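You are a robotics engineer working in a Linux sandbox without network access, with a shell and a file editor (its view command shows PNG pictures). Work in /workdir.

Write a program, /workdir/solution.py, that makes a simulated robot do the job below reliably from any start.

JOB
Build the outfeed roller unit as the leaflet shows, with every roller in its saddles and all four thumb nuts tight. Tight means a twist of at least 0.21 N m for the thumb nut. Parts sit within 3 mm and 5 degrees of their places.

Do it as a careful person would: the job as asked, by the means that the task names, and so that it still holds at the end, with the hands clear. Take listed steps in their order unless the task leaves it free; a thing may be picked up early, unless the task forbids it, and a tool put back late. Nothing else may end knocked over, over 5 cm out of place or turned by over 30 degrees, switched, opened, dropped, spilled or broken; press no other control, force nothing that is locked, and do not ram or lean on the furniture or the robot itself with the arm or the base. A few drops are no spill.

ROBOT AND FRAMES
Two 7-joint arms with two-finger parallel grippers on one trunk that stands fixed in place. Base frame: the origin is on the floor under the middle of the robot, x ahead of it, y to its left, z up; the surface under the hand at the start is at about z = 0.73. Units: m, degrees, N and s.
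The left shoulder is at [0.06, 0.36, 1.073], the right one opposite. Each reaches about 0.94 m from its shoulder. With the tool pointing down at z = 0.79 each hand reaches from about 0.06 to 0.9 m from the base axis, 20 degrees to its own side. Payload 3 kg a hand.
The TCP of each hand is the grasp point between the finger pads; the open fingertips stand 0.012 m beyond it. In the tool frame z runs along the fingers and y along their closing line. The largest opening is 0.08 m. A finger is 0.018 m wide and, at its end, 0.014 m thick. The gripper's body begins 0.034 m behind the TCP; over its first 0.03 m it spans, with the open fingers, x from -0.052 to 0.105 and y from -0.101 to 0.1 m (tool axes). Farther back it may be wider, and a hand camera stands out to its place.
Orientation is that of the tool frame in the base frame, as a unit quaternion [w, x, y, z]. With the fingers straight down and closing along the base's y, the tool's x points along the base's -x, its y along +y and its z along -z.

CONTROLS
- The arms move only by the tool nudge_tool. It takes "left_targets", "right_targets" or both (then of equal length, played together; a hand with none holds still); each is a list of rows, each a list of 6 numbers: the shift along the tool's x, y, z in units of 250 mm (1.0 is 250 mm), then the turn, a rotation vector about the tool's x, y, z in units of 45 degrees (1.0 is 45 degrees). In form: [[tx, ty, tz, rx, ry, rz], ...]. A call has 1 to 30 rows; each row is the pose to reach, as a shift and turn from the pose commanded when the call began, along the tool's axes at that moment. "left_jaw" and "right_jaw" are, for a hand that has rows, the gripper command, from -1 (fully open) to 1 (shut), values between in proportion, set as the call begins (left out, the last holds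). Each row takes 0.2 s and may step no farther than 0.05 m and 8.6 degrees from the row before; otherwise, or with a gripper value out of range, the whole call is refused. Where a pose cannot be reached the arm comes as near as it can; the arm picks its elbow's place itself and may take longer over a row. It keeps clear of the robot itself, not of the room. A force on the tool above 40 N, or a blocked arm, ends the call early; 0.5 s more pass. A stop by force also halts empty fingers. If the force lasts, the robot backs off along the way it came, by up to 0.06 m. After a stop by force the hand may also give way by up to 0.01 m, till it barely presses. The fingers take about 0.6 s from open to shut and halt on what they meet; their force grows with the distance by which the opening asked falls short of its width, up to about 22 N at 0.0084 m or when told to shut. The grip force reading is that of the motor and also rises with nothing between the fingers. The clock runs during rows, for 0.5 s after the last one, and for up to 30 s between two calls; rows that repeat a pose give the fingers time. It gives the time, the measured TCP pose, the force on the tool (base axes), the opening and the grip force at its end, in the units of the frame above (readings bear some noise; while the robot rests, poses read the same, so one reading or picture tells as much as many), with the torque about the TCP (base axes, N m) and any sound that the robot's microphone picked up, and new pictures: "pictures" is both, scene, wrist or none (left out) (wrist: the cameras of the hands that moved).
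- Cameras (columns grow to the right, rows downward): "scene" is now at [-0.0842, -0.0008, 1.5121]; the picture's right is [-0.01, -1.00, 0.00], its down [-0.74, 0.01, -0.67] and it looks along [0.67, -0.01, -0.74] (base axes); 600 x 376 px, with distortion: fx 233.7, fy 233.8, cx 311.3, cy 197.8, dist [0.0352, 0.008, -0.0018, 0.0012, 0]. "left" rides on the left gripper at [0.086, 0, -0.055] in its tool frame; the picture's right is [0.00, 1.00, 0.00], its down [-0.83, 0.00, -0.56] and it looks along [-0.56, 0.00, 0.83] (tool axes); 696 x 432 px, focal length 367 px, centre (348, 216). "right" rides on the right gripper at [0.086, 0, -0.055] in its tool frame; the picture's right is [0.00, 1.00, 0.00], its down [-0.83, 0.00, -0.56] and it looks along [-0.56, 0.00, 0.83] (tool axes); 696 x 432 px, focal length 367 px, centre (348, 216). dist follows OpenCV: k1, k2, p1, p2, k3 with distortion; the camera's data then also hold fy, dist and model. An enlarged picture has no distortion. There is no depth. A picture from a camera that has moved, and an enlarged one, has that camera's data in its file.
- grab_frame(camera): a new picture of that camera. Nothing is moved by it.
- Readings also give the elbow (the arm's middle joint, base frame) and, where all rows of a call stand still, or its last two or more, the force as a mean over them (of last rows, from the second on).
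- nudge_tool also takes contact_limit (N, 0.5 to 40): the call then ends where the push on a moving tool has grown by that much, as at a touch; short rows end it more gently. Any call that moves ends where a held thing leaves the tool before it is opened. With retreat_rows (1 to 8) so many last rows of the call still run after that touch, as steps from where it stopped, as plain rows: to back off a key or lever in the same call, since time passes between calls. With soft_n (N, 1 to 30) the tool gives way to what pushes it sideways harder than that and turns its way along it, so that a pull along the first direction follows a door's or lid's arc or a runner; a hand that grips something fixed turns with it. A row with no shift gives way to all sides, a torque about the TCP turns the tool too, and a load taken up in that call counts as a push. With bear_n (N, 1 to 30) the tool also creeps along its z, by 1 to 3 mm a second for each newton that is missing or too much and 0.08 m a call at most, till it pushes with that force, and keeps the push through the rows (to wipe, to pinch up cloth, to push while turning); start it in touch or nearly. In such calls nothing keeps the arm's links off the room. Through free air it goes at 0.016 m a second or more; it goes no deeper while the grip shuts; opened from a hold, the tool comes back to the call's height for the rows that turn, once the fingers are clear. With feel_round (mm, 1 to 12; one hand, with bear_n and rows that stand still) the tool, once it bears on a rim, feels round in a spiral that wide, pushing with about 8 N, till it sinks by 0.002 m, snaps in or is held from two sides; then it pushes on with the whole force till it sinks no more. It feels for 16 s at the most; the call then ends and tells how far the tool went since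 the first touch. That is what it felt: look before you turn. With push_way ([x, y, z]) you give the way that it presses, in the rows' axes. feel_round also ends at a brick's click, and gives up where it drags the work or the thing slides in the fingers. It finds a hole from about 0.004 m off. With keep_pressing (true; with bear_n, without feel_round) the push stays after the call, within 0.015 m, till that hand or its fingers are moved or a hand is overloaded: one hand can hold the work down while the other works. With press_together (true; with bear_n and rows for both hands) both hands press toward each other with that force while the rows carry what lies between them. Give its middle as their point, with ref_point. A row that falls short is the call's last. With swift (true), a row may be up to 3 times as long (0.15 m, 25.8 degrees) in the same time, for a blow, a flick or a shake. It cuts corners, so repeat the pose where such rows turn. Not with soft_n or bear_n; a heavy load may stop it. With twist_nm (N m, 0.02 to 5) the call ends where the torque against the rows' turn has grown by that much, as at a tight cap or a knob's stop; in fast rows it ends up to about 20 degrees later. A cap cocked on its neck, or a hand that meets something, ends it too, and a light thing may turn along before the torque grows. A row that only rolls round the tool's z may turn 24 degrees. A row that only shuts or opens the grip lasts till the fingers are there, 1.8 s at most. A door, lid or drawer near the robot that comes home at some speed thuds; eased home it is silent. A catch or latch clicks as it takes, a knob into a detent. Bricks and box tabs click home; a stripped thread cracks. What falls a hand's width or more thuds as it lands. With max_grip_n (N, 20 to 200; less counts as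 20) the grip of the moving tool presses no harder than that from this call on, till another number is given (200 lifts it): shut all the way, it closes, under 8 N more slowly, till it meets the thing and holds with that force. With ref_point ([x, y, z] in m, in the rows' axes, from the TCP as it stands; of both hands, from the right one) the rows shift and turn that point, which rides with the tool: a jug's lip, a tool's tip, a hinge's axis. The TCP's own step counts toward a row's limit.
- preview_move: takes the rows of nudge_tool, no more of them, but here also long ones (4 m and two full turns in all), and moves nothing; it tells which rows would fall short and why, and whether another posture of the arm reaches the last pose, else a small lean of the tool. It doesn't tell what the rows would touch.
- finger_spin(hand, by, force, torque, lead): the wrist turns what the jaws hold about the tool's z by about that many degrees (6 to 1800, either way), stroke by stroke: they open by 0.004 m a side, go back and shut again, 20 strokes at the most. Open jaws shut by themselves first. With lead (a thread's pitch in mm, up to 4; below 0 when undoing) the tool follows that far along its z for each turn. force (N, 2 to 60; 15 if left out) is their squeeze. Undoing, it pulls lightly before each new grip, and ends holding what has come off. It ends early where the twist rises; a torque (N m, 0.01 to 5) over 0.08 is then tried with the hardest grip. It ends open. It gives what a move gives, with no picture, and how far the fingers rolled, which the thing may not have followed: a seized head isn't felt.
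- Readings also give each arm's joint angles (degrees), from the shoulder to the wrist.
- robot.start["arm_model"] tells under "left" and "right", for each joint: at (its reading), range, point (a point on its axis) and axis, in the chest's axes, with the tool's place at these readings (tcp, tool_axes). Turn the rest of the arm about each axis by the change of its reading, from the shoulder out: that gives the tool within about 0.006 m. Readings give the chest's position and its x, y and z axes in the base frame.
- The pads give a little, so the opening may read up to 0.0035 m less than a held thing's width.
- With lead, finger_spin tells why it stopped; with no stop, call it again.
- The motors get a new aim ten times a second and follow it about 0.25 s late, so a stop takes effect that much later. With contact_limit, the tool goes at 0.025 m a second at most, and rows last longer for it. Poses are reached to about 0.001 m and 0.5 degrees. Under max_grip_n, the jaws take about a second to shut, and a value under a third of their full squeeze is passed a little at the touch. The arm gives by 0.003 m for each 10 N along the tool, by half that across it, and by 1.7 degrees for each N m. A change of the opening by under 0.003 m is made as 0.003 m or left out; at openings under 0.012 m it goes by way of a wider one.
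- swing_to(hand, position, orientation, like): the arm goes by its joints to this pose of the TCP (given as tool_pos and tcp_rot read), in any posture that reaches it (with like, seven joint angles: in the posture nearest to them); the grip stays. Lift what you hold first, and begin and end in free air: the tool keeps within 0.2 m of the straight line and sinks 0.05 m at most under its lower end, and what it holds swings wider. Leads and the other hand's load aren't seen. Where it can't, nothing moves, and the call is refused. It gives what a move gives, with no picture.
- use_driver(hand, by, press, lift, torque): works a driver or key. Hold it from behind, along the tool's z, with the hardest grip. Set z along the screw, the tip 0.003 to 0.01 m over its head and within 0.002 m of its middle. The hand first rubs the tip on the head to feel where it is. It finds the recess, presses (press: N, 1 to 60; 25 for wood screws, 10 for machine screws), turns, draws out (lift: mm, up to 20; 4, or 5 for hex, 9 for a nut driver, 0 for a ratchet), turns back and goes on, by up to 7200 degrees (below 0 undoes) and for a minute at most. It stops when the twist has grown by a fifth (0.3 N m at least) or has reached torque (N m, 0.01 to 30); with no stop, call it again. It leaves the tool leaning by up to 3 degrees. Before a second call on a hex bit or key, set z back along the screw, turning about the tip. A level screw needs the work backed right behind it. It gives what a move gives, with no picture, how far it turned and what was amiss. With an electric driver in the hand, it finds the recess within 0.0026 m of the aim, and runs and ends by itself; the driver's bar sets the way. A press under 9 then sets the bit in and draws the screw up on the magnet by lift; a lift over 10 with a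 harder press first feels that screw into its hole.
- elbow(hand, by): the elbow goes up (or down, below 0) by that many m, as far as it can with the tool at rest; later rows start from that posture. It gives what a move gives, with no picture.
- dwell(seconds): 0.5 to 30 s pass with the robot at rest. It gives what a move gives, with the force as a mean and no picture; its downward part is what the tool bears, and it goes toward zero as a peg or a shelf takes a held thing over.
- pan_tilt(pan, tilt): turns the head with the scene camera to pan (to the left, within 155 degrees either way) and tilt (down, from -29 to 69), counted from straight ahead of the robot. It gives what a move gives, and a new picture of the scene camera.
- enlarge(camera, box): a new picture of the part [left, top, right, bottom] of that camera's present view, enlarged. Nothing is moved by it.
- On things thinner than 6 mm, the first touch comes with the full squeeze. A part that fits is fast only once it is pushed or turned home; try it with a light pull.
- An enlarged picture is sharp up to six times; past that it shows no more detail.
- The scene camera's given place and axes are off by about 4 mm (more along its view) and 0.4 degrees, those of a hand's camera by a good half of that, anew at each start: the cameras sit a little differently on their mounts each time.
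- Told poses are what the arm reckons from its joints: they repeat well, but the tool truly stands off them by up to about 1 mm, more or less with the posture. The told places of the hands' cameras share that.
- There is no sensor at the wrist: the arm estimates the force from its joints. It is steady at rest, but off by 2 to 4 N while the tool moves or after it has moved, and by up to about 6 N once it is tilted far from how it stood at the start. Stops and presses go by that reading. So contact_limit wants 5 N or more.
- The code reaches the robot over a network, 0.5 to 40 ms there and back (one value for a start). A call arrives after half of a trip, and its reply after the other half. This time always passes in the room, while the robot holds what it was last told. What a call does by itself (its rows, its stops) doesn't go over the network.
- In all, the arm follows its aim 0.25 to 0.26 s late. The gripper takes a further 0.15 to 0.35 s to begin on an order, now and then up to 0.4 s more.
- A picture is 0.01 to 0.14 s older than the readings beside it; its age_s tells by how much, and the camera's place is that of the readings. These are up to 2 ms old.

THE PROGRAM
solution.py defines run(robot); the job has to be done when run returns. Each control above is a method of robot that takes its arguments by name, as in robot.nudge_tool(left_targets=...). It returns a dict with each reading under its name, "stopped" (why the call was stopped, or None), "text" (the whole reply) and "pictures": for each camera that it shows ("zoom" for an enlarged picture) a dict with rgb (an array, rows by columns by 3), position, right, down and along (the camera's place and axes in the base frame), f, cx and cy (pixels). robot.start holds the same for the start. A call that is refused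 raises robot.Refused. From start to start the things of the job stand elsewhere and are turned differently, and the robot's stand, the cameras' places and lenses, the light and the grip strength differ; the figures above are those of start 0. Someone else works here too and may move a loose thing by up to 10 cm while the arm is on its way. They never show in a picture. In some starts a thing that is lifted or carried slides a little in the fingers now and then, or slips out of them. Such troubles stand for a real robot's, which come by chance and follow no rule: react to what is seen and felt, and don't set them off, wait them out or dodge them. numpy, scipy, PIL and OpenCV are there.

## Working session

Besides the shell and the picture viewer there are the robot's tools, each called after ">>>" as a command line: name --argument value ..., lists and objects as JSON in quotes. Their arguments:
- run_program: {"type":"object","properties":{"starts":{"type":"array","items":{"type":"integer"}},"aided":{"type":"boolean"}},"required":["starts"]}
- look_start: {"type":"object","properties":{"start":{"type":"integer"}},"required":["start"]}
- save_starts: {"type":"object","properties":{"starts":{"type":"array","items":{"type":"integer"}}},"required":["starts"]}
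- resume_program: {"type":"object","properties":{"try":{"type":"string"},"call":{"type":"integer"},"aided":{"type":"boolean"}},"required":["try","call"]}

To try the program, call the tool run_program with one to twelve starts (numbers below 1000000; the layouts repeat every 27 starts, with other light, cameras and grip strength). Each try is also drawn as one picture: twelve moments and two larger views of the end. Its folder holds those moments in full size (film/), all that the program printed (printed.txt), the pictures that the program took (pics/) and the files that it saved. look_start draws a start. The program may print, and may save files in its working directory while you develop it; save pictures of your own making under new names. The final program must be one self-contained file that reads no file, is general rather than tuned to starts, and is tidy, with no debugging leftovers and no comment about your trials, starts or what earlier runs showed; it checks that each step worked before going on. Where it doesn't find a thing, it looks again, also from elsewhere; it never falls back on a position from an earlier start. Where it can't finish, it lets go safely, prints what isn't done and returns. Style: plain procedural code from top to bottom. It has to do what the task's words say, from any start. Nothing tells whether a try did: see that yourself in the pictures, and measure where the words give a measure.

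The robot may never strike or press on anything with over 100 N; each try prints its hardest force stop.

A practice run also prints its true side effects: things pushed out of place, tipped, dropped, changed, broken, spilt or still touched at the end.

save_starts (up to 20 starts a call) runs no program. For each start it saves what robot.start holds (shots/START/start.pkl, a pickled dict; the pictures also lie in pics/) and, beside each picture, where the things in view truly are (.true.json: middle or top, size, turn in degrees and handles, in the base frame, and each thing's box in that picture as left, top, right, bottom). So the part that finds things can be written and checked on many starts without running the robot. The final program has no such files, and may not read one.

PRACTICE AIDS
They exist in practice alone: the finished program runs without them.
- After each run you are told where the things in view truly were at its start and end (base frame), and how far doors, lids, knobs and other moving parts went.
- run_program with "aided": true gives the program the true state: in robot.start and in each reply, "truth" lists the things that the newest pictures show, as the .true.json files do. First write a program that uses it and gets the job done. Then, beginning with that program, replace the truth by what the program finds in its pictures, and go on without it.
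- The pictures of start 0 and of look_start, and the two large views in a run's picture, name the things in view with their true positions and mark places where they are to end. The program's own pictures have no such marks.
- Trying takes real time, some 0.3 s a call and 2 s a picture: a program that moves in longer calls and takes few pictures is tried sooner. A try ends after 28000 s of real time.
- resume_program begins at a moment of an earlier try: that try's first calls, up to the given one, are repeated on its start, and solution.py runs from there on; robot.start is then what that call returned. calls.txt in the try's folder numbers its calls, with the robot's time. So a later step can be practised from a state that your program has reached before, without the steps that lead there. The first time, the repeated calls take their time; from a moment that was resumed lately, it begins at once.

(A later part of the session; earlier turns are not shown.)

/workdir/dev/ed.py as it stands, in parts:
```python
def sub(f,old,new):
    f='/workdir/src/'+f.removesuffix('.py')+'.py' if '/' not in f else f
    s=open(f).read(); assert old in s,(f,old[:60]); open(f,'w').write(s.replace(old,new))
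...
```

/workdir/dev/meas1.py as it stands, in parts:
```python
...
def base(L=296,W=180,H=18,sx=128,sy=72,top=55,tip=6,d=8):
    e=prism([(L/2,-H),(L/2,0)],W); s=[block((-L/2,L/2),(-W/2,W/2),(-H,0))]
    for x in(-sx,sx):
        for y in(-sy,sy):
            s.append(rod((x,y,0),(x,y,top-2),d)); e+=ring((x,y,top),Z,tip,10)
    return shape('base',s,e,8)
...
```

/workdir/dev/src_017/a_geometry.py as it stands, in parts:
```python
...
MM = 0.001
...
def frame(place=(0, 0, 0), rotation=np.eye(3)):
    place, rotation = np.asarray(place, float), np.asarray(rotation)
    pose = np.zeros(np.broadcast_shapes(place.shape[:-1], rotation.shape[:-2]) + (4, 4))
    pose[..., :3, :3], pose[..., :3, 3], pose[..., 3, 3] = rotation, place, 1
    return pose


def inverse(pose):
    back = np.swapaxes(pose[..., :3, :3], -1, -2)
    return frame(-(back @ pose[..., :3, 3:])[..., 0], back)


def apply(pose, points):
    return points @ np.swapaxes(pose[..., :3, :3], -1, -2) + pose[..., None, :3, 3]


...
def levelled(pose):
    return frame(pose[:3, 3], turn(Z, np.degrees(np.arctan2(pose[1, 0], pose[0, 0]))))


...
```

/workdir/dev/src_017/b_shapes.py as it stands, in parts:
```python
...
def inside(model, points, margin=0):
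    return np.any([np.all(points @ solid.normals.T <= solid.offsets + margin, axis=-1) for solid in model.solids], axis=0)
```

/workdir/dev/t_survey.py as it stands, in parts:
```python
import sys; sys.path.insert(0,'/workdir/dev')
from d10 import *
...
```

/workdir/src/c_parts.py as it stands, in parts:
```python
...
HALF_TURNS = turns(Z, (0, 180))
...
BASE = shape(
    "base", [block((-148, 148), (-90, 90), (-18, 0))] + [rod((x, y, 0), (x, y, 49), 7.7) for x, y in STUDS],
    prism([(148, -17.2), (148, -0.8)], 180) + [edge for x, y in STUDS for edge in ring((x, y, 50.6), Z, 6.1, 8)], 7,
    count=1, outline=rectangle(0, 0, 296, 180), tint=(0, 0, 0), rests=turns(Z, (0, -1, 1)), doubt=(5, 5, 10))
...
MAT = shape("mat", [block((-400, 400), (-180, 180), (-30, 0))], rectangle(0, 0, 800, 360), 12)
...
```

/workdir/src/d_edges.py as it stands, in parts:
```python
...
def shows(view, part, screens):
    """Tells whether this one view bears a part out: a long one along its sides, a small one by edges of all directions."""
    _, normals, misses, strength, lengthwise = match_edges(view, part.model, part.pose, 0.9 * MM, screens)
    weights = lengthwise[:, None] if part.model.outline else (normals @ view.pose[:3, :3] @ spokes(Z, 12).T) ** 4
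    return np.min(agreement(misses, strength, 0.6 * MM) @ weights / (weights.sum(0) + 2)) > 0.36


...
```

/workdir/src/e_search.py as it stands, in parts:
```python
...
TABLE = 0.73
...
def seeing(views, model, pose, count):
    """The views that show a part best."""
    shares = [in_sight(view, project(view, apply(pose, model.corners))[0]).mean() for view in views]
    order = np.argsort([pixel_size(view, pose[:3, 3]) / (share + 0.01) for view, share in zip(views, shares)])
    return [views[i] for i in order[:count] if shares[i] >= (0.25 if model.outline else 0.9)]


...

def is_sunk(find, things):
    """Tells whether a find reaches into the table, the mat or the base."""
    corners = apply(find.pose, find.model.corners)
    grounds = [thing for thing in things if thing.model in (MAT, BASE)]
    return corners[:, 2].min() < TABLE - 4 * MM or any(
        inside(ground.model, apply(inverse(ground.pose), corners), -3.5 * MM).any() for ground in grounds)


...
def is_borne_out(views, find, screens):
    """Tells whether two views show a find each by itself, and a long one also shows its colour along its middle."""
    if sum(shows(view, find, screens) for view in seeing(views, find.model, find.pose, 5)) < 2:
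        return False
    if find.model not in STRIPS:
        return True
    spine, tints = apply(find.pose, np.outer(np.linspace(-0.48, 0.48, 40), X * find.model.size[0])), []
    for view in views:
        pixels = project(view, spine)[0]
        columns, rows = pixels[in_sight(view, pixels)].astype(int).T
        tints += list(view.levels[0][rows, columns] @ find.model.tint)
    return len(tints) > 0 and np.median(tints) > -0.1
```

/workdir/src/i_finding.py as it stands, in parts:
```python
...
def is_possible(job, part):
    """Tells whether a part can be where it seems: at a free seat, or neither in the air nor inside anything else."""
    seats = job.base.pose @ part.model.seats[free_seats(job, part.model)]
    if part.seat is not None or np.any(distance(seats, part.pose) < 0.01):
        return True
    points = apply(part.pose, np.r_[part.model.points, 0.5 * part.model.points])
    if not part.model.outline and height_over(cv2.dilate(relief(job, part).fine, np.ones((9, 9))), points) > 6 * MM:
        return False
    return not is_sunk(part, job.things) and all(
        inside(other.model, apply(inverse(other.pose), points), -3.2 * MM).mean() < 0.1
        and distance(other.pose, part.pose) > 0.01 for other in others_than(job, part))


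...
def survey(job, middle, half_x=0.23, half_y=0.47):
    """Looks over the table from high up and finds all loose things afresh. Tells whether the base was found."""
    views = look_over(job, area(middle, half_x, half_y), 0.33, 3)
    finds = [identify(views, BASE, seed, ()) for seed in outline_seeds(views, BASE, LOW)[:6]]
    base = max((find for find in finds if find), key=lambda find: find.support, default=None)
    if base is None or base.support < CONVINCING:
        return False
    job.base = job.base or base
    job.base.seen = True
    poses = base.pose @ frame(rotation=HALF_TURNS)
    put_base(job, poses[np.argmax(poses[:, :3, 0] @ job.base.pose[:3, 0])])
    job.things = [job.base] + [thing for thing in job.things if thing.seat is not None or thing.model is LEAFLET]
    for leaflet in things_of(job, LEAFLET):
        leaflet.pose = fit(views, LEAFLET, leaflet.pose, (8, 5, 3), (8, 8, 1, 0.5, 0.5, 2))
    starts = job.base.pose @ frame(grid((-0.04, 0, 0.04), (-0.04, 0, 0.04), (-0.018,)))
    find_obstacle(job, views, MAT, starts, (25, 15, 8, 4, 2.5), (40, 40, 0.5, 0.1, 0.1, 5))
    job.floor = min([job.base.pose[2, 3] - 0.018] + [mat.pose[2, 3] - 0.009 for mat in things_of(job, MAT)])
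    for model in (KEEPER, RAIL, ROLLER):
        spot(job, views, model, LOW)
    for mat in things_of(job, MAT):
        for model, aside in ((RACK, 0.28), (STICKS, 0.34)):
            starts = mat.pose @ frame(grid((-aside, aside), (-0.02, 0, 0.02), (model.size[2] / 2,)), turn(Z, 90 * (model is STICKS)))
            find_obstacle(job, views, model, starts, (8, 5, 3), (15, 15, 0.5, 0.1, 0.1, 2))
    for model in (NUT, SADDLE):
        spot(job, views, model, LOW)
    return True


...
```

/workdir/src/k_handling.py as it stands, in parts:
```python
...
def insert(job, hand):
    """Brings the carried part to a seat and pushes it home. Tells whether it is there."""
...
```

```bash
cd /workdir && cat > /tmp/e.py <<'EOF'
import sys; sys.path.insert(0,'/workdir/dev')
from ed import *
sub('d_edges.py','(weights.sum(0) + 2)) > 0.36','(weights.sum(0) + 2)) > 0.39')
sub('e_search.py','''def is_sunk(find, things):
    """Tells whether a find reaches into the table, the mat or the base."""
    corners = apply(find.pose, find.model.corners)
    grounds = [thing for thing in things if thing.model in (MAT, BASE)]
    return corners[:, 2].min() < TABLE - 4 * MM or any(
        inside(ground.model, apply(inverse(ground.pose), corners), -3.5 * MM).any() for ground in grounds)
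''','''def is_sunk(find, things, depth=3.5 * MM):
    """Tells whether a find reaches that deep into the table, the mat or the base."""
    corners = apply(find.pose, find.model.corners)
    grounds = [thing for thing in things if thing.model in (MAT, BASE)]
    return corners[:, 2].min() < TABLE - depth or any(
        inside(ground.model, apply(inverse(ground.pose), corners), -depth).any() for ground in grounds)
''')
sub('e_search.py','''"""Tells whether two views show a find each by itself, and a long one also shows its colour along its middle."""
    if sum(shows(view, find, screens) for view in seeing(views, find.model, find.pose, 5)) < 2:''','''"""Tells whether a view shows a find all by itself, and a strip also shows its colour along its middle."""
    if not any(shows(view, find, screens) for view in seeing(views, find.model, find.pose, 5)):''')
sub('i_finding.py','not is_sunk(part, job.things) and all(','not is_sunk(part, job.things, 5.5 * MM) and all(')
sub('i_finding.py','poses = base.pose @ frame(rotation=HALF_TURNS)','poses = levelled(base.pose) @ frame(rotation=HALF_TURNS)')
EOF
cat dev/ed.py; python3 /tmp/e.py && (./py dev/t_survey.py 0 1 2 3 5 6 > /tmp/a.txt & ./py dev/t_survey.py 7 8 9 10 12 13 > /tmp/b.txt; wait; cat /tmp/a.txt /tmp/b.txt)
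```

```text
def sub(f,old,new):
    f='/workdir/src/'+f.removesuffix('.py')+'.py' if '/' not in f else f
    s=open(f).read(); assert old in s,(f,old[:60]); open(f,'w').write(s.replace(old,new))
def span(f,a,b,new):
    f='/workdir/src/'+f.removesuffix('.py')+'.py' if '/' not in f else f
    s=open(f).read(); i=s.index(a); j=s.index(b,i) if b else len(s); open(f,'w').write(s[:i]+new+s[j:])
start 0 4+36s floor 0.7291 leaf 0.82 [314 -38 104] bas 75 | sid 71 76 | sad 75 73 80 64 78 65 72 71 | rol 74 67 68 65 | kee 77 78 | thu 70 75 74 74 | 
start 1 4+42s floor 0.7286 leaf 0.78 [321  69 103] bas 81 | sid 73 71 | sad 70 71 66 81 73 75 73 77 | rol 65 69 58 58 | kee 79 79 | thu 71 74 71 72 | 
start 2 3+141s floor 0.7304 leaf 0.78 [320 -11 103] bas 60 | sid 77 54 | sad 66 62 56 54 54 54 52 51 | rol 64 62 65 61 | kee 60 59 | thu 64 57 56 51 | 
start 3 3+41s floor 0.7284 leaf 0.77 [326 -32 102] bas 64 | sid 64 66 | sad 70 67 69 78 73 74 70 76 | rol 71 69 68 53 | kee 72 74 | thu 74 77 74 69 | 
start 5 3+32s floor 0.7290 leaf 0.76 [317 -26 102] bas 75 | sid 63 71 | sad 66 77 72 69 71 70 78 71 | rol 66 65 65 64 | kee 76 76 | thu 69 74 69 74 | 
start 6 3+34s floor 0.7298 leaf 0.74 [306  55 101] bas 71 | sid 72 69 | sad 74 64 69 74 71 69 69 69 | rol 68 68 65 62 | kee 71 76 | thu 69 69 75 74 | 
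start 7 4+75s floor 0.7293 leaf 0.76 [345  41 102] bas 70 | sid 71 79 | sad 76 75 79 80 79 83 81 61 | rol 68 67 61 61 | kee 80 82 | thu 74 73 71 73 | 
start 8 4+28s floor 0.7295 leaf 0.74 [329  58 102] bas 76 | sid 67 69 | sad 65 75 70 75 77 72 73 75 | rol 64 65 62 62 | kee 79 79 | thu 74 72 70 66 | 
start 9 4+48s floor 0.7295 leaf 0.66 [318 -38 103] bas 64 | sid 73 71 | sad 73 75 72 72 78 66 76 71 | rol 67 67 64 54 | kee 77 80 | thu 72 77 71 75 | 
start 10 3+40s floor 0.7295 leaf 0.74 [301 -29 104] bas 70 | sid 71 61 | sad 70 72 69 74 70 66 70 63 | rol 63 65 63 63 | kee 67 70 | thu 68 68 68 66 | 
start 12 3+29s floor 0.7285 leaf 0.79 [299 -32 105] bas 75 | sid 71 78 | sad 71 72 74 70 67 72 75 71 | rol 65 62 63 63 | kee 77 75 | thu 68 71 73 65 | 
start 13 3+58s floor 0.7308 leaf 0.83 [315 -40 102] bas 60 | sid 64 65 | sad 68 72 65 63 77 72 69 62 | rol 73 72 65 72 | kee 75 73 | thu 68 73 67 60 | 
```

```bash
cd /workdir && cat dev/trace.py dev/mk.py dev/brief.py && awk 'length>125{print FILENAME": "FNR": "length}' src/*.py
```

```text
import pickle, time, traceback
np.set_printoptions(precision=1, suppress=True, linewidth=200)
S = Record(calls=0, pics=3, job=None, truth=[], states={}, t0=time.time())
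MODELS = {m.name: m for m in (*PARTS, BASE, MAT, RACK, STICKS, LEAFLET)}
def say(*a): print('[%d c%d p%d]' % (S.job.readings['t'] if S.job else 0, S.calls, S.pics), *a, flush=True)
class Proxy:
    def __init__(s, r): s.r = r; s.start = r.start; s.Refused = r.Refused
    def __getattr__(s, n):
        f = getattr(s.r, n)
        def call(**k):
            try: r = f(**k)
            except s.Refused as e:
                say('   REFUSED', n, str(e)[:60], np.round(k.get('position', 0), 2), np.round(k.get('like', 0)), S.job.readings[k.get('hand', 'left') + '_joint angles']); raise
            S.calls += 1; S.pics += len(r.get('pictures') or {})
            if r.get('pictures') and r.get('truth'): S.truth = r['truth']
            if k.get('feel_round'): say('   felt', mm([v for q, v in r.items() if 'first touch' in q]), (r['stopped'] or '')[28:70])
            elif r.get('stopped'): say('   STOP', n, r['stopped'][:150])
            if 'sound' in r['text'].lower() or 'thud' in r['text']: say('   SOUND', [l for l in r['text'].splitlines() if 'sound' in l.lower() or 'thud' in l])
            if n == 'finger_spin': say('   spin', r.get('fingers rolled'), r.get('strokes'))
            return r
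        return call
def wrap(name, after=None, before=None):
    f = globals()[name]
    def w(*a, **k):
        c = before(*a, **k) if before else None
        r = f(*a, **k)
        if after: after(r, c, *a, **k)
        return r
    globals()[name] = w
def mm(v): return np.round(np.asarray(v) * 1e3, 1)
def rv(R): return np.round(Rotation.from_matrix(R).as_rotvec(degrees=True), 1)
def terr(part):
    T = [t for t in S.truth if part.model.name.split()[-1] in t['name']]
    if not T: return ''
    e = min((part.pose[:3, 3] - t['centre'] for t in T), key=np.linalg.norm)
    return 'terr %s' % mm(e) if np.linalg.norm(e) < .03 else 'terr -'
def pack(job):
    d = {k: v for k, v in vars(job).items() if k not in ('robot', 'things', 'base', 'shots', 'lenses', 'readings', 'load')}
    d['things'] = [{**vars(t), 'model': t.model.name} for t in job.things]
    d['lenses'] = {h: {**vars(l), 'levels': None, 'open': cv2.imencode('.png', l.open)[1]} for h, l in job.lenses.items()}
    return pickle.dumps(d)
def unpack(robot, blob):
    d = pickle.loads(blob)
    job = Record(**d); job.robot = robot; job.readings = dict(robot.start); job.load = None; job.shots = {h: [] for h in HANDS}
    job.things = [Record(**{**t, 'model': MODELS[t['model']]}) for t in d['things']]; job.base = things_of(job, BASE)[0]
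    job.lenses = {h: Record(**{**l, 'open': cv2.imdecode(l['open'], 0)}) for h, l in d['lenses'].items()}
    return job
def b_fit(job, part):
    S.states[S.calls] = pack(job)
    say('==', part.model.name, 'try', part.tries, 'at', mm(part.pose[:3, 3]).astype(int), 'up', part.pose[2, :3].round(1), 'real %.0f' % (time.time() - S.t0))
wrap('fit_part', before=b_fit)
wrap('park', before=lambda job, h: setattr(S, 'job', job))
wrap('plan_grip', lambda p, c, job, part, hands: (p is None or len(hands) == 1) and say(' grip', None if p is None else '%s c%.1f w%.0f+%.0f lean %.0f held %s' % (p.hand, p.cost, p.width * 1e3, (p.opening - p.width) * 1e3, lean_of(p.pose), mm(p.held[:3, 3]))))
wrap('find_again', lambda r, c, job, v, part, *a: say(' found', r, 'seat', part.seat, 'sup %.2f' % support(v, part.model, part.pose, others_than(job, part)), 'moved', mm((part.pose - c)[:3, 3]), terr(part)), lambda job, v, part, *a: part.pose)
wrap('look_closely', lambda r, c, job, *a: r or say(' take False (look)'))
wrap('plan_seat', lambda r, c, job, h: r is None and say('  noseat', mm(job.load.held[:3, 3]), rv(job.load.held[:3, :3])))
wrap('measure_load', lambda r, c, job, h, v: say('  load', r, 'w%.1f' % (opening(job, h) * 1e3), 'sup %.2f' % support([in_tool_frame(v)], job.load.model, job.load.held, (), .3 * MM), 'd', mm((job.load.held - c)[:3, 3]), rv(job.load.held[:3, :3] @ c[:3, :3].T)), lambda job, h, v: job.load.held)
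wrap('measure_unit', lambda r, c, job, v: say('  unit', r, mm((job.base.pose - c)[:3, 3]), np.round(Rotation.from_matrix(job.base.pose[:3, :3] @ c[:3, :3].T).as_rotvec(degrees=True), 2).tolist()), lambda job, v: job.base.pose)
def a_move(r, c, job, h, *g, **k):
    p = tool_pose(job, h); e = mm((p - g[-1])[:3, 3])
    if not r or (k.get('contact_limit') and 0 < e[2] + 1 < 99) or abs(e).max() > 2.5 or angle_of(p[:3, :3].T @ g[-1][:3, :3]) > 1: say('   move', h, r, 'err', e, rv(p[:3, :3] @ g[-1][:3, :3].T), 'goal', mm(g[-1][:3, 3]).astype(int), 'lean %.0f' % lean_of(g[-1]), job.readings[h + '_joint angles'])
wrap('move', a_move)
for n in ('insert', 'take', 'set_down', 'tighten', 'search', 'search_near'): wrap(n, lambda r, c, job, *a, n=n: say(' ' + n, r))
wrap('survey', lambda r, c, job, *a: say('survey', r, [(m.name[:3], [int(100 * t.support) for t in things_of(job, m)]) for m in MODELS.values()]))
wrap('add_part', lambda r, c, job, f, l: c < len(job.things) and S.states and say(' added', f.model.name, mm(f.pose[:3, 3]).astype(int), '%.2f' % f.support, terr(f)), lambda job, f, l: len(job.things))
S.log = []
def tag(v, c, job, h): v.n = S.pics
wrap('snap', tag)
def pv(v): return {**vars(v), 'levels': None, 'open': cv2.imencode('.png', v.open)[1]}
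def pt(ts): return [{**vars(t), 'model': t.model.name} for t in ts]
wrap('measure_unit', before=lambda job, vs: S.log.append(('unit', [pv(v) for v in vs], pt(job.things), S.truth, job.load and job.load.model.name, job.hand)))
wrap('measure_load', before=lambda job, h, v: S.log.append(('load', [pv(v)], pt(job.things), S.truth, pt([job.load])[0], h)))
wrap('find_again', before=lambda job, vs, part, *a: S.log.append(('again', [pv(v) for v in vs], pt(job.things), S.truth, job.things.index(part), job.hand)))
RESUME = None
STOP_AT = None
plain_fit_all = fit_all
def fit_all(job, model): return model.name != STOP_AT and plain_fit_all(job, model)
plain_run = run
def run(robot):
    robot = Proxy(robot)
    if RESUME:
        import base64
        S.calls = RESUME[0]; S.job = unpack(robot, base64.b64decode(RESUME[1]))
        globals().update(new_job=lambda r: S.job, overview=lambda job: None, calibrate=lambda *a: None)
        real = survey
        def first(job, *a):
            globals()['survey'] = real
            return True
        globals()['survey'] = first
    try: plain_run(robot)
    except Exception: print(traceback.format_exc())
    pickle.dump(S.states, open('states.pkl', 'wb')); pickle.dump(S.log, open('log.pkl', 'wb'))
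    say('END real %.0f' % (time.time() - S.t0))
    print(' ' * 3000)
for n in ('go_round', 'sway'): wrap(n, lambda r, c, job, h, *a, n=n: say('  ', n, mm((tool_pose(job, h) - c)[:3, 3]), job.readings[h + '_contact_force']), lambda job, h, *a, **k: tool_pose(job, h))
wrap('caught_ends', lambda r, c, job, h, seat: say('   ends', mm(r[0][:, 2] - seat[2, 3] - job.load.model.entry)))
wrap('push_home', lambda r, c, job, h, seat, d: say('   pushed', np.round(misfit(job.load.model, tool_pose(job, h) @ job.load.held, seat), 1)))
import sys,glob,pickle,base64
src=''.join(open(f).read() for f in sorted(glob.glob('/workdir/src/*.py')))
if sys.argv[1:]!=['final']:
    tr=open('/workdir/dev/trace.py').read()
    if len(sys.argv)>2:
        st=pickle.load(open(f'/workdir/runs/{sys.argv[1]}/states.pkl','rb')); c=int(sys.argv[2])
        tr=tr.replace('RESUME = None','RESUME = (%d, %r)'%(c,base64.b64encode(st[c]).decode()))
    import os
    if os.environ.get('STOP'): tr=tr.replace('STOP_AT = None','STOP_AT = %r'%os.environ['STOP'])
    src+=tr
compile(src,'s','exec'); open('/workdir/solution.py','w').write(src)
import sys,re
for run in sys.argv[1:]:
    out=[];cur=None
    for l in open(f'/workdir/runs/{run}/printed.txt'):
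        l=l.rstrip()
        if not l: continue
        m=re.match(r'\[(\d+) c(\d+) p(\d+)\] +(.*)',l)
        if not m: out.append('\n'+l[:200]); continue
        t,c,p,s=m.groups()
        if s.startswith('=='):
            k=re.match(r'== (.*) try (\d+) at \[(.*?)\] up \[(.*?)\]',s); u=[float(x) for x in k[4].split()]
            out.append('\nc%s %s%s (%s)%s'%(c,k[1].split()[-1][:3],'#'+k[2] if k[2]!='0' else '',','.join(k[3].split()),'' if u[2]>.9 else ' u%.1f'%u[2]))
        elif s.startswith('grip None'): out.append(' NOGRIP')
        elif s.startswith('grip'): k=s.split(); out.append(' %s %s %s l%s'%(k[1][0],k[2],k[3],k[5]))
        elif s.startswith('found False'): out.append(' LOST:p'+p)
        elif s.startswith('found True seat') and 'None' not in s: out.append(' S'+s.split()[3])
        elif s.startswith('take False'): out.append(' notake:p'+p)
        elif s.startswith('load False'): out.append(' load!%s:p%s'%(s.split()[2],p))
        elif s.startswith('unit False'): out.append(' unit!:p'+p)
        elif s.startswith('insert False'): out.append(' noins:p'+p)
        elif s.startswith('set_down'): out.append(' down')
        elif s.startswith('search'): out.append(' searched')
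        elif s.startswith('added'): out.append(' +%s%s'%(s.split(' [')[0].split()[-1][:3],'?' if 'terr -' in s else ''))
        elif s.startswith('spin'): out.append(' sp%s'%s.split()[1].split('.')[0])
        elif s.startswith('move') and ' False' in s:
            e=[float(x) for x in re.search(r'err \[(.*?)\]',s)[1].split()]
            if max(map(abs,e))>3: out.append(' e(%d,%d,%d)'%tuple(map(round,e)))
        elif s.startswith('STOP') and 'changed by as much' not in s and 'finger_spin' not in s: out.append(' STOP['+s[5:70]+']')
        elif s.startswith('felt'): out.append(' felt(%s)'%','.join('%d'%round(float(x)) for x in re.findall(r'-?[\d.]+',s.split(']')[0])))
        elif s.startswith(('sway','go_round')): out.append(' '+s.split()[0])
        elif s.startswith('SOUND'): out.append(' '+s[:60])
        elif s.startswith('REFUSED'): out.append(' REF')
        elif s.startswith('noseat'): out.append(' noseat')
        elif s.startswith('survey'): out.append('\n'+re.sub(r"[',()]",'',s)[:170])
        elif s.startswith('END'): out.append('\n'+s)
    txt=''.join(out).split('\n'); res=[]; n=0
    for l in txt:
        if re.fullmatch(r'c\d+ \w+ \([-\d,]+\)( sw)*( [lr] c[\d.]+ w[\d+]+ l\d+)( sw)*( S\d| sp\d+| sw)+',l): n+=1; continue
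        res.append(l)
    print('##',run,'(%d plain)'%n,'\n'.join(res))
src/d_edges.py: 52: 128
src/d_edges.py: 171: 132
src/e_search.py: 98: 126
src/e_search.py: 136: 130
src/h_looking.py: 11: 126
src/i_finding.py: 181: 133
src/j_planning.py: 18: 133
src/j_planning.py: 114: 128
src/j_planning.py: 133: 126
src/k_handling.py: 118: 131
src/l_job.py: 34: 127
```

```bash
cd /workdir && rm -rf dev/src_024 && cp -r src dev/src_024 && python3 dev/mk.py
```

```text
(no output)
```

>>> run_program --starts '[28,29,30,34,35,38]' --aided true

```text
start 28: the program ran to its end; ended at 1714 s after 869 calls; force stops 0; side effects: none; picture: runs/024_start28/film.png
truly, at the start (base frame, m): side rail middle [0.431, 0.06, 0.756], turned -90.0 degrees; keeper strip middle [0.56, -0.252, 0.753], turned 0.0 degrees; side rail middle [0.705, 0.06, 0.756], turned -90.0 degrees; keeper strip middle [0.56, -0.307, 0.753], turned 0.0 degrees; nylon saddle middle [0.433, -0.116, 0.75], turned 122.0 degrees; nylon saddle middle [0.357, -0.138, 0.738], turned 133.0 degrees; nylon saddle middle [0.735, -0.242, 0.75], turned -149.0 degrees; nylon saddle middle [0.351, -0.015, 0.742], turned 92.0 degrees; nylon saddle middle [0.425, -0.19, 0.75], turned -13.0 degrees; nylon saddle middle [0.599, -0.212, 0.75], turned 87.0 degrees; nylon saddle middle [0.571, -0.133, 0.75], turned -93.0 degrees; nylon saddle middle [0.767, 0.058, 0.738], turned 73.0 degrees; steel roller middle [0.435, 0.341, 0.759], turned 0.0 degrees; steel roller middle [0.505, 0.341, 0.759], turned 0.0 degrees; steel roller middle [0.575, 0.341, 0.759], turned 0.0 degrees; steel roller middle [0.708, 0.331, 0.757], turned 24.0 degrees
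truly, at the end (base frame, m): side rail middle [0.64, 0.057, 0.774], turned -89.0 degrees; keeper strip middle [0.64, 0.058, 0.795], turned 91.0 degrees; side rail middle [0.492, 0.054, 0.774], turned -89.0 degrees; keeper strip middle [0.492, 0.055, 0.795], turned 91.0 degrees; nylon saddle middle [0.494, -0.039, 0.78], turned -89.0 degrees; nylon saddle middle [0.491, 0.147, 0.78], turned 91.0 degrees; nylon saddle middle [0.492, 0.085, 0.78], turned 91.0 degrees; nylon saddle middle [0.493, 0.023, 0.78], turned -89.0 degrees; steel roller middle [0.565, 0.086, 0.785], turned -89.0 degrees; steel roller middle [0.567, 0.025, 0.785], turned 92.0 degrees; steel roller middle [0.565, 0.148, 0.785], turned 91.0 degrees; steel roller middle [0.568, -0.037, 0.785], turned 91.0 degrees; thumb nut middle [0.637, 0.185, 0.807], turned -87.0 degrees; thumb nut middle [0.494, -0.073, 0.807], turned 168.0 degrees; thumb nut middle [0.642, -0.071, 0.807], turned 134.0 degrees; thumb nut middle [0.489, 0.183, 0.807], turned 70.0 degrees

start 29: the program ran to its end; ended at 1642 s after 896 calls; force stops 0; side effects: none; picture: runs/024_start29/film.png
truly, at the start (base frame, m): side rail middle [0.581, 0.06, 0.756], turned -90.0 degrees; keeper strip middle [0.71, -0.252, 0.753], turned 0.0 degrees; side rail middle [0.855, 0.06, 0.756], turned -90.0 degrees; keeper strip middle [0.71, -0.307, 0.753], turned 0.0 degrees; nylon saddle middle [0.517, 0.103, 0.745], turned 23.0 degrees; nylon saddle middle [0.521, -0.296, 0.746], turned 135.0 degrees; nylon saddle middle [0.888, -0.229, 0.75], turned 128.0 degrees; nylon saddle middle [0.536, 0.003, 0.75], turned -112.0 degrees; nylon saddle middle [0.518, -0.111, 0.745], turned 0.0 degrees; nylon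 saddle middle [0.675, -0.158, 0.75], turned -172.0 degrees; nylon saddle middle [0.501, -0.047, 0.738], turned -100.0 degrees; nylon saddle middle [0.913, -0.178, 0.738], turned 72.0 degrees; steel roller middle [0.585, 0.341, 0.759], turned 0.0 degrees; steel roller middle [0.655, 0.341, 0.759], turned 0.0 degrees; steel roller middle [0.725, 0.341, 0.759], turned 0.0 degrees; steel roller middle [0.83, 0.326, 0.757], turned -169.0 degrees
truly, at the end (base frame, m): side rail middle [0.643, 0.06, 0.774], turned -90.0 degrees; keeper strip middle [0.643, 0.06, 0.795], turned 90.0 degrees; side rail middle [0.791, 0.059, 0.774], turned 90.0 degrees; keeper strip middle [0.791, 0.059, 0.795], turned 90.0 degrees; nylon saddle middle [0.791, 0.151, 0.78], turned 90.0 degrees; nylon saddle middle [0.791, -0.034, 0.78], turned 90.0 degrees; nylon saddle middle [0.644, 0.153, 0.78], turned -91.0 degrees; nylon saddle middle [0.643, 0.029, 0.78], turned -90.0 degrees; nylon saddle middle [0.642, -0.033, 0.78], turned 89.0 degrees; nylon saddle middle [0.643, 0.091, 0.78], turned 89.0 degrees; nylon saddle middle [0.791, 0.089, 0.78], turned 90.0 degrees; nylon saddle middle [0.791, 0.028, 0.78], turned -90.0 degrees; steel roller middle [0.718, 0.153, 0.785], turned 89.0 degrees; steel roller middle [0.717, 0.089, 0.785], turned 89.0 degrees; steel roller middle [0.716, -0.033, 0.785], turned 90.0 degrees; steel roller middle [0.717, 0.029, 0.785], turned -90.0 degrees

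start 30: the program ran to its end; ended at 2098 s after 1104 calls; force stops 0; side effects: none; picture: runs/024_start30/film.png
truly, at the start (base frame, m): side rail middle [0.581, -0.09, 0.756], turned -90.0 degrees; keeper strip middle [0.71, -0.402, 0.753], turned 0.0 degrees; side rail middle [0.923, -0.181, 0.743], turned 90.0 degrees; keeper strip middle [0.71, -0.457, 0.753], turned 0.0 degrees; nylon saddle middle [0.507, -0.236, 0.738], turned -87.0 degrees; nylon saddle middle [0.512, -0.383, 0.738], turned -136.0 degrees; nylon saddle middle [0.666, -0.29, 0.75], turned 7.0 degrees; nylon saddle middle [0.609, -0.271, 0.75], turned 7.0 degrees; nylon saddle middle [0.607, -0.509, 0.741], turned 163.0 degrees; nylon saddle middle [0.811, -0.514, 0.738], turned -175.0 degrees; nylon saddle middle [0.505, -0.099, 0.738], turned -89.0 degrees; nylon saddle middle [0.545, -0.329, 0.75], turned -132.0 degrees; steel roller middle [0.585, 0.191, 0.759], turned 0.0 degrees; steel roller middle [0.655, 0.191, 0.759], turned 0.0 degrees; steel roller middle [0.725, 0.191, 0.759], turned 0.0 degrees; steel roller middle [0.868, 0.169, 0.757], turned -162.0 degrees
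truly, at the end (base frame, m): side rail middle [0.642, -0.096, 0.774], turned -90.0 degrees; keeper strip middle [0.789, -0.095, 0.795], turned 90.0 degrees; side rail middle [0.789, -0.096, 0.774], turned 90.0 degrees; keeper strip middle [0.642, -0.096, 0.795], turned 90.0 degrees; nylon saddle middle [0.643, -0.19, 0.78], turned 90.0 degrees; nylon saddle middle [0.789, -0.126, 0.78], turned -90.0 degrees; nylon saddle middle [0.641, -0.065, 0.78], turned -90.0 degrees; nylon saddle middle [0.788, -0.003, 0.78], turned 91.0 degrees; nylon saddle middle [0.642, -0.127, 0.78], turned 90.0 degrees; nylon saddle middle [0.789, -0.064, 0.78], turned 90.0 degrees; steel roller middle [0.717, -0.189, 0.785], turned -89.0 degrees; steel roller middle [0.715, -0.065, 0.785], turned 90.0 degrees; steel roller middle [0.715, -0.003, 0.785], turned 90.0 degrees; steel roller middle [0.716, -0.127, 0.785], turned -90.0 degrees; thumb nut middle [0.643, -0.224, 0.807], turned -14.0 degrees; thumb nut middle [0.641, 0.032, 0.807], turned 33.0 degrees

start 34: the program ran to its end; ended at 1565 s after 810 calls; force stops 0; side effects: none; picture: runs/024_start34/film.png
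truly, at the start (base frame, m): side rail middle [0.531, 0.06, 0.756], turned -90.0 degrees; keeper strip middle [0.66, -0.252, 0.753], turned 0.0 degrees; side rail middle [0.805, 0.06, 0.756], turned -90.0 degrees; keeper strip middle [0.66, -0.307, 0.753], turned 0.0 degrees; nylon saddle middle [0.612, -0.177, 0.75], turned -28.0 degrees; nylon saddle middle [0.562, -0.126, 0.75], turned 167.0 degrees; nylon saddle middle [0.465, -0.108, 0.741], turned 24.0 degrees; nylon saddle middle [0.861, -0.063, 0.738], turned -64.0 degrees; nylon saddle middle [0.521, -0.134, 0.75], turned 57.0 degrees; nylon saddle middle [0.752, -0.183, 0.75], turned 170.0 degrees; nylon saddle middle [0.548, -0.212, 0.75], turned 22.0 degrees; nylon saddle middle [0.67, -0.138, 0.75], turned 108.0 degrees; steel roller middle [0.535, 0.341, 0.759], turned 0.0 degrees; steel roller middle [0.605, 0.341, 0.759], turned 0.0 degrees; steel roller middle [0.675, 0.341, 0.759], turned 0.0 degrees; steel roller middle [0.795, 0.347, 0.757], turned 109.0 degrees
truly, at the end (base frame, m): side rail middle [0.741, 0.057, 0.774], turned -90.0 degrees; keeper strip middle [0.593, 0.056, 0.795], turned 90.0 degrees; side rail middle [0.594, 0.056, 0.774], turned -90.0 degrees; keeper strip middle [0.741, 0.057, 0.795], turned 90.0 degrees; nylon saddle middle [0.742, -0.036, 0.78], turned 90.0 degrees; nylon saddle middle [0.593, 0.149, 0.78], turned -90.0 degrees; nylon saddle middle [0.594, -0.037, 0.78], turned 90.0 degrees; nylon saddle middle [0.594, 0.087, 0.78], turned -90.0 degrees; steel roller middle [0.667, 0.149, 0.785], turned 90.0 degrees; steel roller middle [0.668, 0.026, 0.785], turned 90.0 degrees; steel roller middle [0.668, -0.037, 0.785], turned 90.0 degrees; steel roller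 middle [0.667, 0.087, 0.785], turned 90.0 degrees; thumb nut middle [0.741, -0.071, 0.807], turned -60.0 degrees; thumb nut middle [0.741, 0.185, 0.807], turned -158.0 degrees; thumb nut middle [0.593, -0.071, 0.807], turned -19.0 degrees; thumb nut middle [0.593, 0.185, 0.807], turned -62.0 degrees

start 35: the program ran to its end; ended at 1617 s after 779 calls; force stops 0; side effects: none; picture: runs/024_start35/film.png
truly, at the start (base frame, m): side rail middle [0.481, -0.04, 0.756], turned -90.0 degrees; keeper strip middle [0.61, -0.352, 0.753], turned 0.0 degrees; side rail middle [0.755, -0.04, 0.756], turned -90.0 degrees; keeper strip middle [0.61, -0.407, 0.753], turned 0.0 degrees; nylon saddle middle [0.415, -0.244, 0.741], turned -75.0 degrees; nylon saddle middle [0.504, -0.269, 0.75], turned 160.0 degrees; nylon saddle middle [0.464, -0.218, 0.75], turned -119.0 degrees; nylon saddle middle [0.617, -0.303, 0.75], turned -159.0 degrees; nylon saddle middle [0.674, -0.464, 0.742], turned 82.0 degrees; nylon saddle middle [0.433, -0.001, 0.75], turned 101.0 degrees; nylon saddle middle [0.708, -0.224, 0.75], turned -179.0 degrees; nylon saddle middle [0.659, -0.224, 0.75], turned -61.0 degrees; steel roller middle [0.485, 0.241, 0.759], turned 0.0 degrees; steel roller middle [0.555, 0.241, 0.759], turned 0.0 degrees; steel roller middle [0.625, 0.241, 0.759], turned 0.0 degrees; steel roller middle [0.695, 0.241, 0.759], turned 0.0 degrees
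truly, at the end (base frame, m): side rail middle [0.541, -0.042, 0.774], turned -91.0 degrees; keeper strip middle [0.689, -0.043, 0.795], turned 89.0 degrees; side rail middle [0.69, -0.044, 0.774], turned -91.0 degrees; keeper strip middle [0.541, -0.041, 0.795], turned 89.0 degrees; nylon saddle middle [0.543, 0.051, 0.78], turned -91.0 degrees; nylon saddle middle [0.689, -0.137, 0.78], turned 89.0 degrees; nylon saddle middle [0.541, -0.072, 0.78], turned 89.0 degrees; nylon saddle middle [0.691, 0.049, 0.78], turned -91.0 degrees; nylon saddle middle [0.539, -0.134, 0.78], turned 89.0 degrees; nylon saddle middle [0.542, -0.011, 0.78], turned -91.0 degrees; nylon saddle middle [0.69, -0.074, 0.78], turned 89.0 degrees; nylon saddle middle [0.691, -0.013, 0.78], turned -91.0 degrees; steel roller middle [0.616, 0.05, 0.785], turned 89.0 degrees; steel roller middle [0.615, -0.136, 0.785], turned 89.0 degrees; steel roller middle [0.616, -0.012, 0.785], turned 89.0 degrees; steel roller middle [0.616, -0.073, 0.785], turned -91.0 degrees

start 38: the program ran to its end; ended at 531 s after 436 calls; force stops 0; side effects: none; picture: runs/024_start38/film.png
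truly, at the start (base frame, m): side rail middle [0.481, 0.06, 0.756], turned -90.0 degrees; keeper strip middle [0.61, -0.252, 0.753], turned 0.0 degrees; side rail middle [0.755, 0.06, 0.756], turned -90.0 degrees; keeper strip middle [0.61, -0.307, 0.753], turned 0.0 degrees; nylon saddle middle [0.628, -0.358, 0.741], turned -60.0 degrees; nylon saddle middle [0.657, -0.215, 0.75], turned 94.0 degrees; nylon saddle middle [0.62, -0.206, 0.75], turned -4.0 degrees; nylon saddle middle [0.416, -0.174, 0.745], turned 5.0 degrees; nylon saddle middle [0.464, -0.214, 0.75], turned 55.0 degrees; nylon saddle middle [0.58, -0.116, 0.75], turned 150.0 degrees; nylon saddle middle [0.706, -0.357, 0.738], turned -152.0 degrees; nylon saddle middle [0.654, -0.134, 0.75], turned -4.0 degrees; steel roller middle [0.485, 0.341, 0.759], turned 0.0 degrees; steel roller middle [0.555, 0.341, 0.759], turned 0.0 degrees; steel roller middle [0.625, 0.341, 0.759], turned 0.0 degrees; steel roller middle [0.746, 0.341, 0.757], turned 179.0 degrees
truly, at the end (base frame, m): side rail middle [0.692, 0.059, 0.774], turned -90.0 degrees; keeper strip middle [0.61, -0.252, 0.753], turned 0.0 degrees; side rail middle [0.544, 0.059, 0.774], turned -90.0 degrees; keeper strip middle [0.61, -0.307, 0.753], turned 0.0 degrees; nylon saddle middle [0.545, 0.152, 0.78], turned -90.0 degrees; nylon saddle middle [0.544, 0.027, 0.78], turned 90.0 degrees; nylon saddle middle [0.545, 0.089, 0.78], turned 90.0 degrees; nylon saddle middle [0.544, -0.035, 0.78], turned 90.0 degrees; nylon saddle middle [0.692, 0.09, 0.78], turned 90.0 degrees; nylon saddle middle [0.664, -0.41, 0.738], turned -148.0 degrees; nylon saddle middle [0.693, 0.028, 0.78], turned -89.0 degrees; steel roller middle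 [0.485, 0.341, 0.759], turned 0.0 degrees; steel roller middle [0.555, 0.341, 0.759], turned 0.0 degrees; steel roller middle [0.625, 0.341, 0.759], turned 0.0 degrees; steel roller middle [0.746, 0.341, 0.757], turned 179.0 degrees; thumb nut middle [0.435, 0.012, 0.746], turned -62.0 degrees
```

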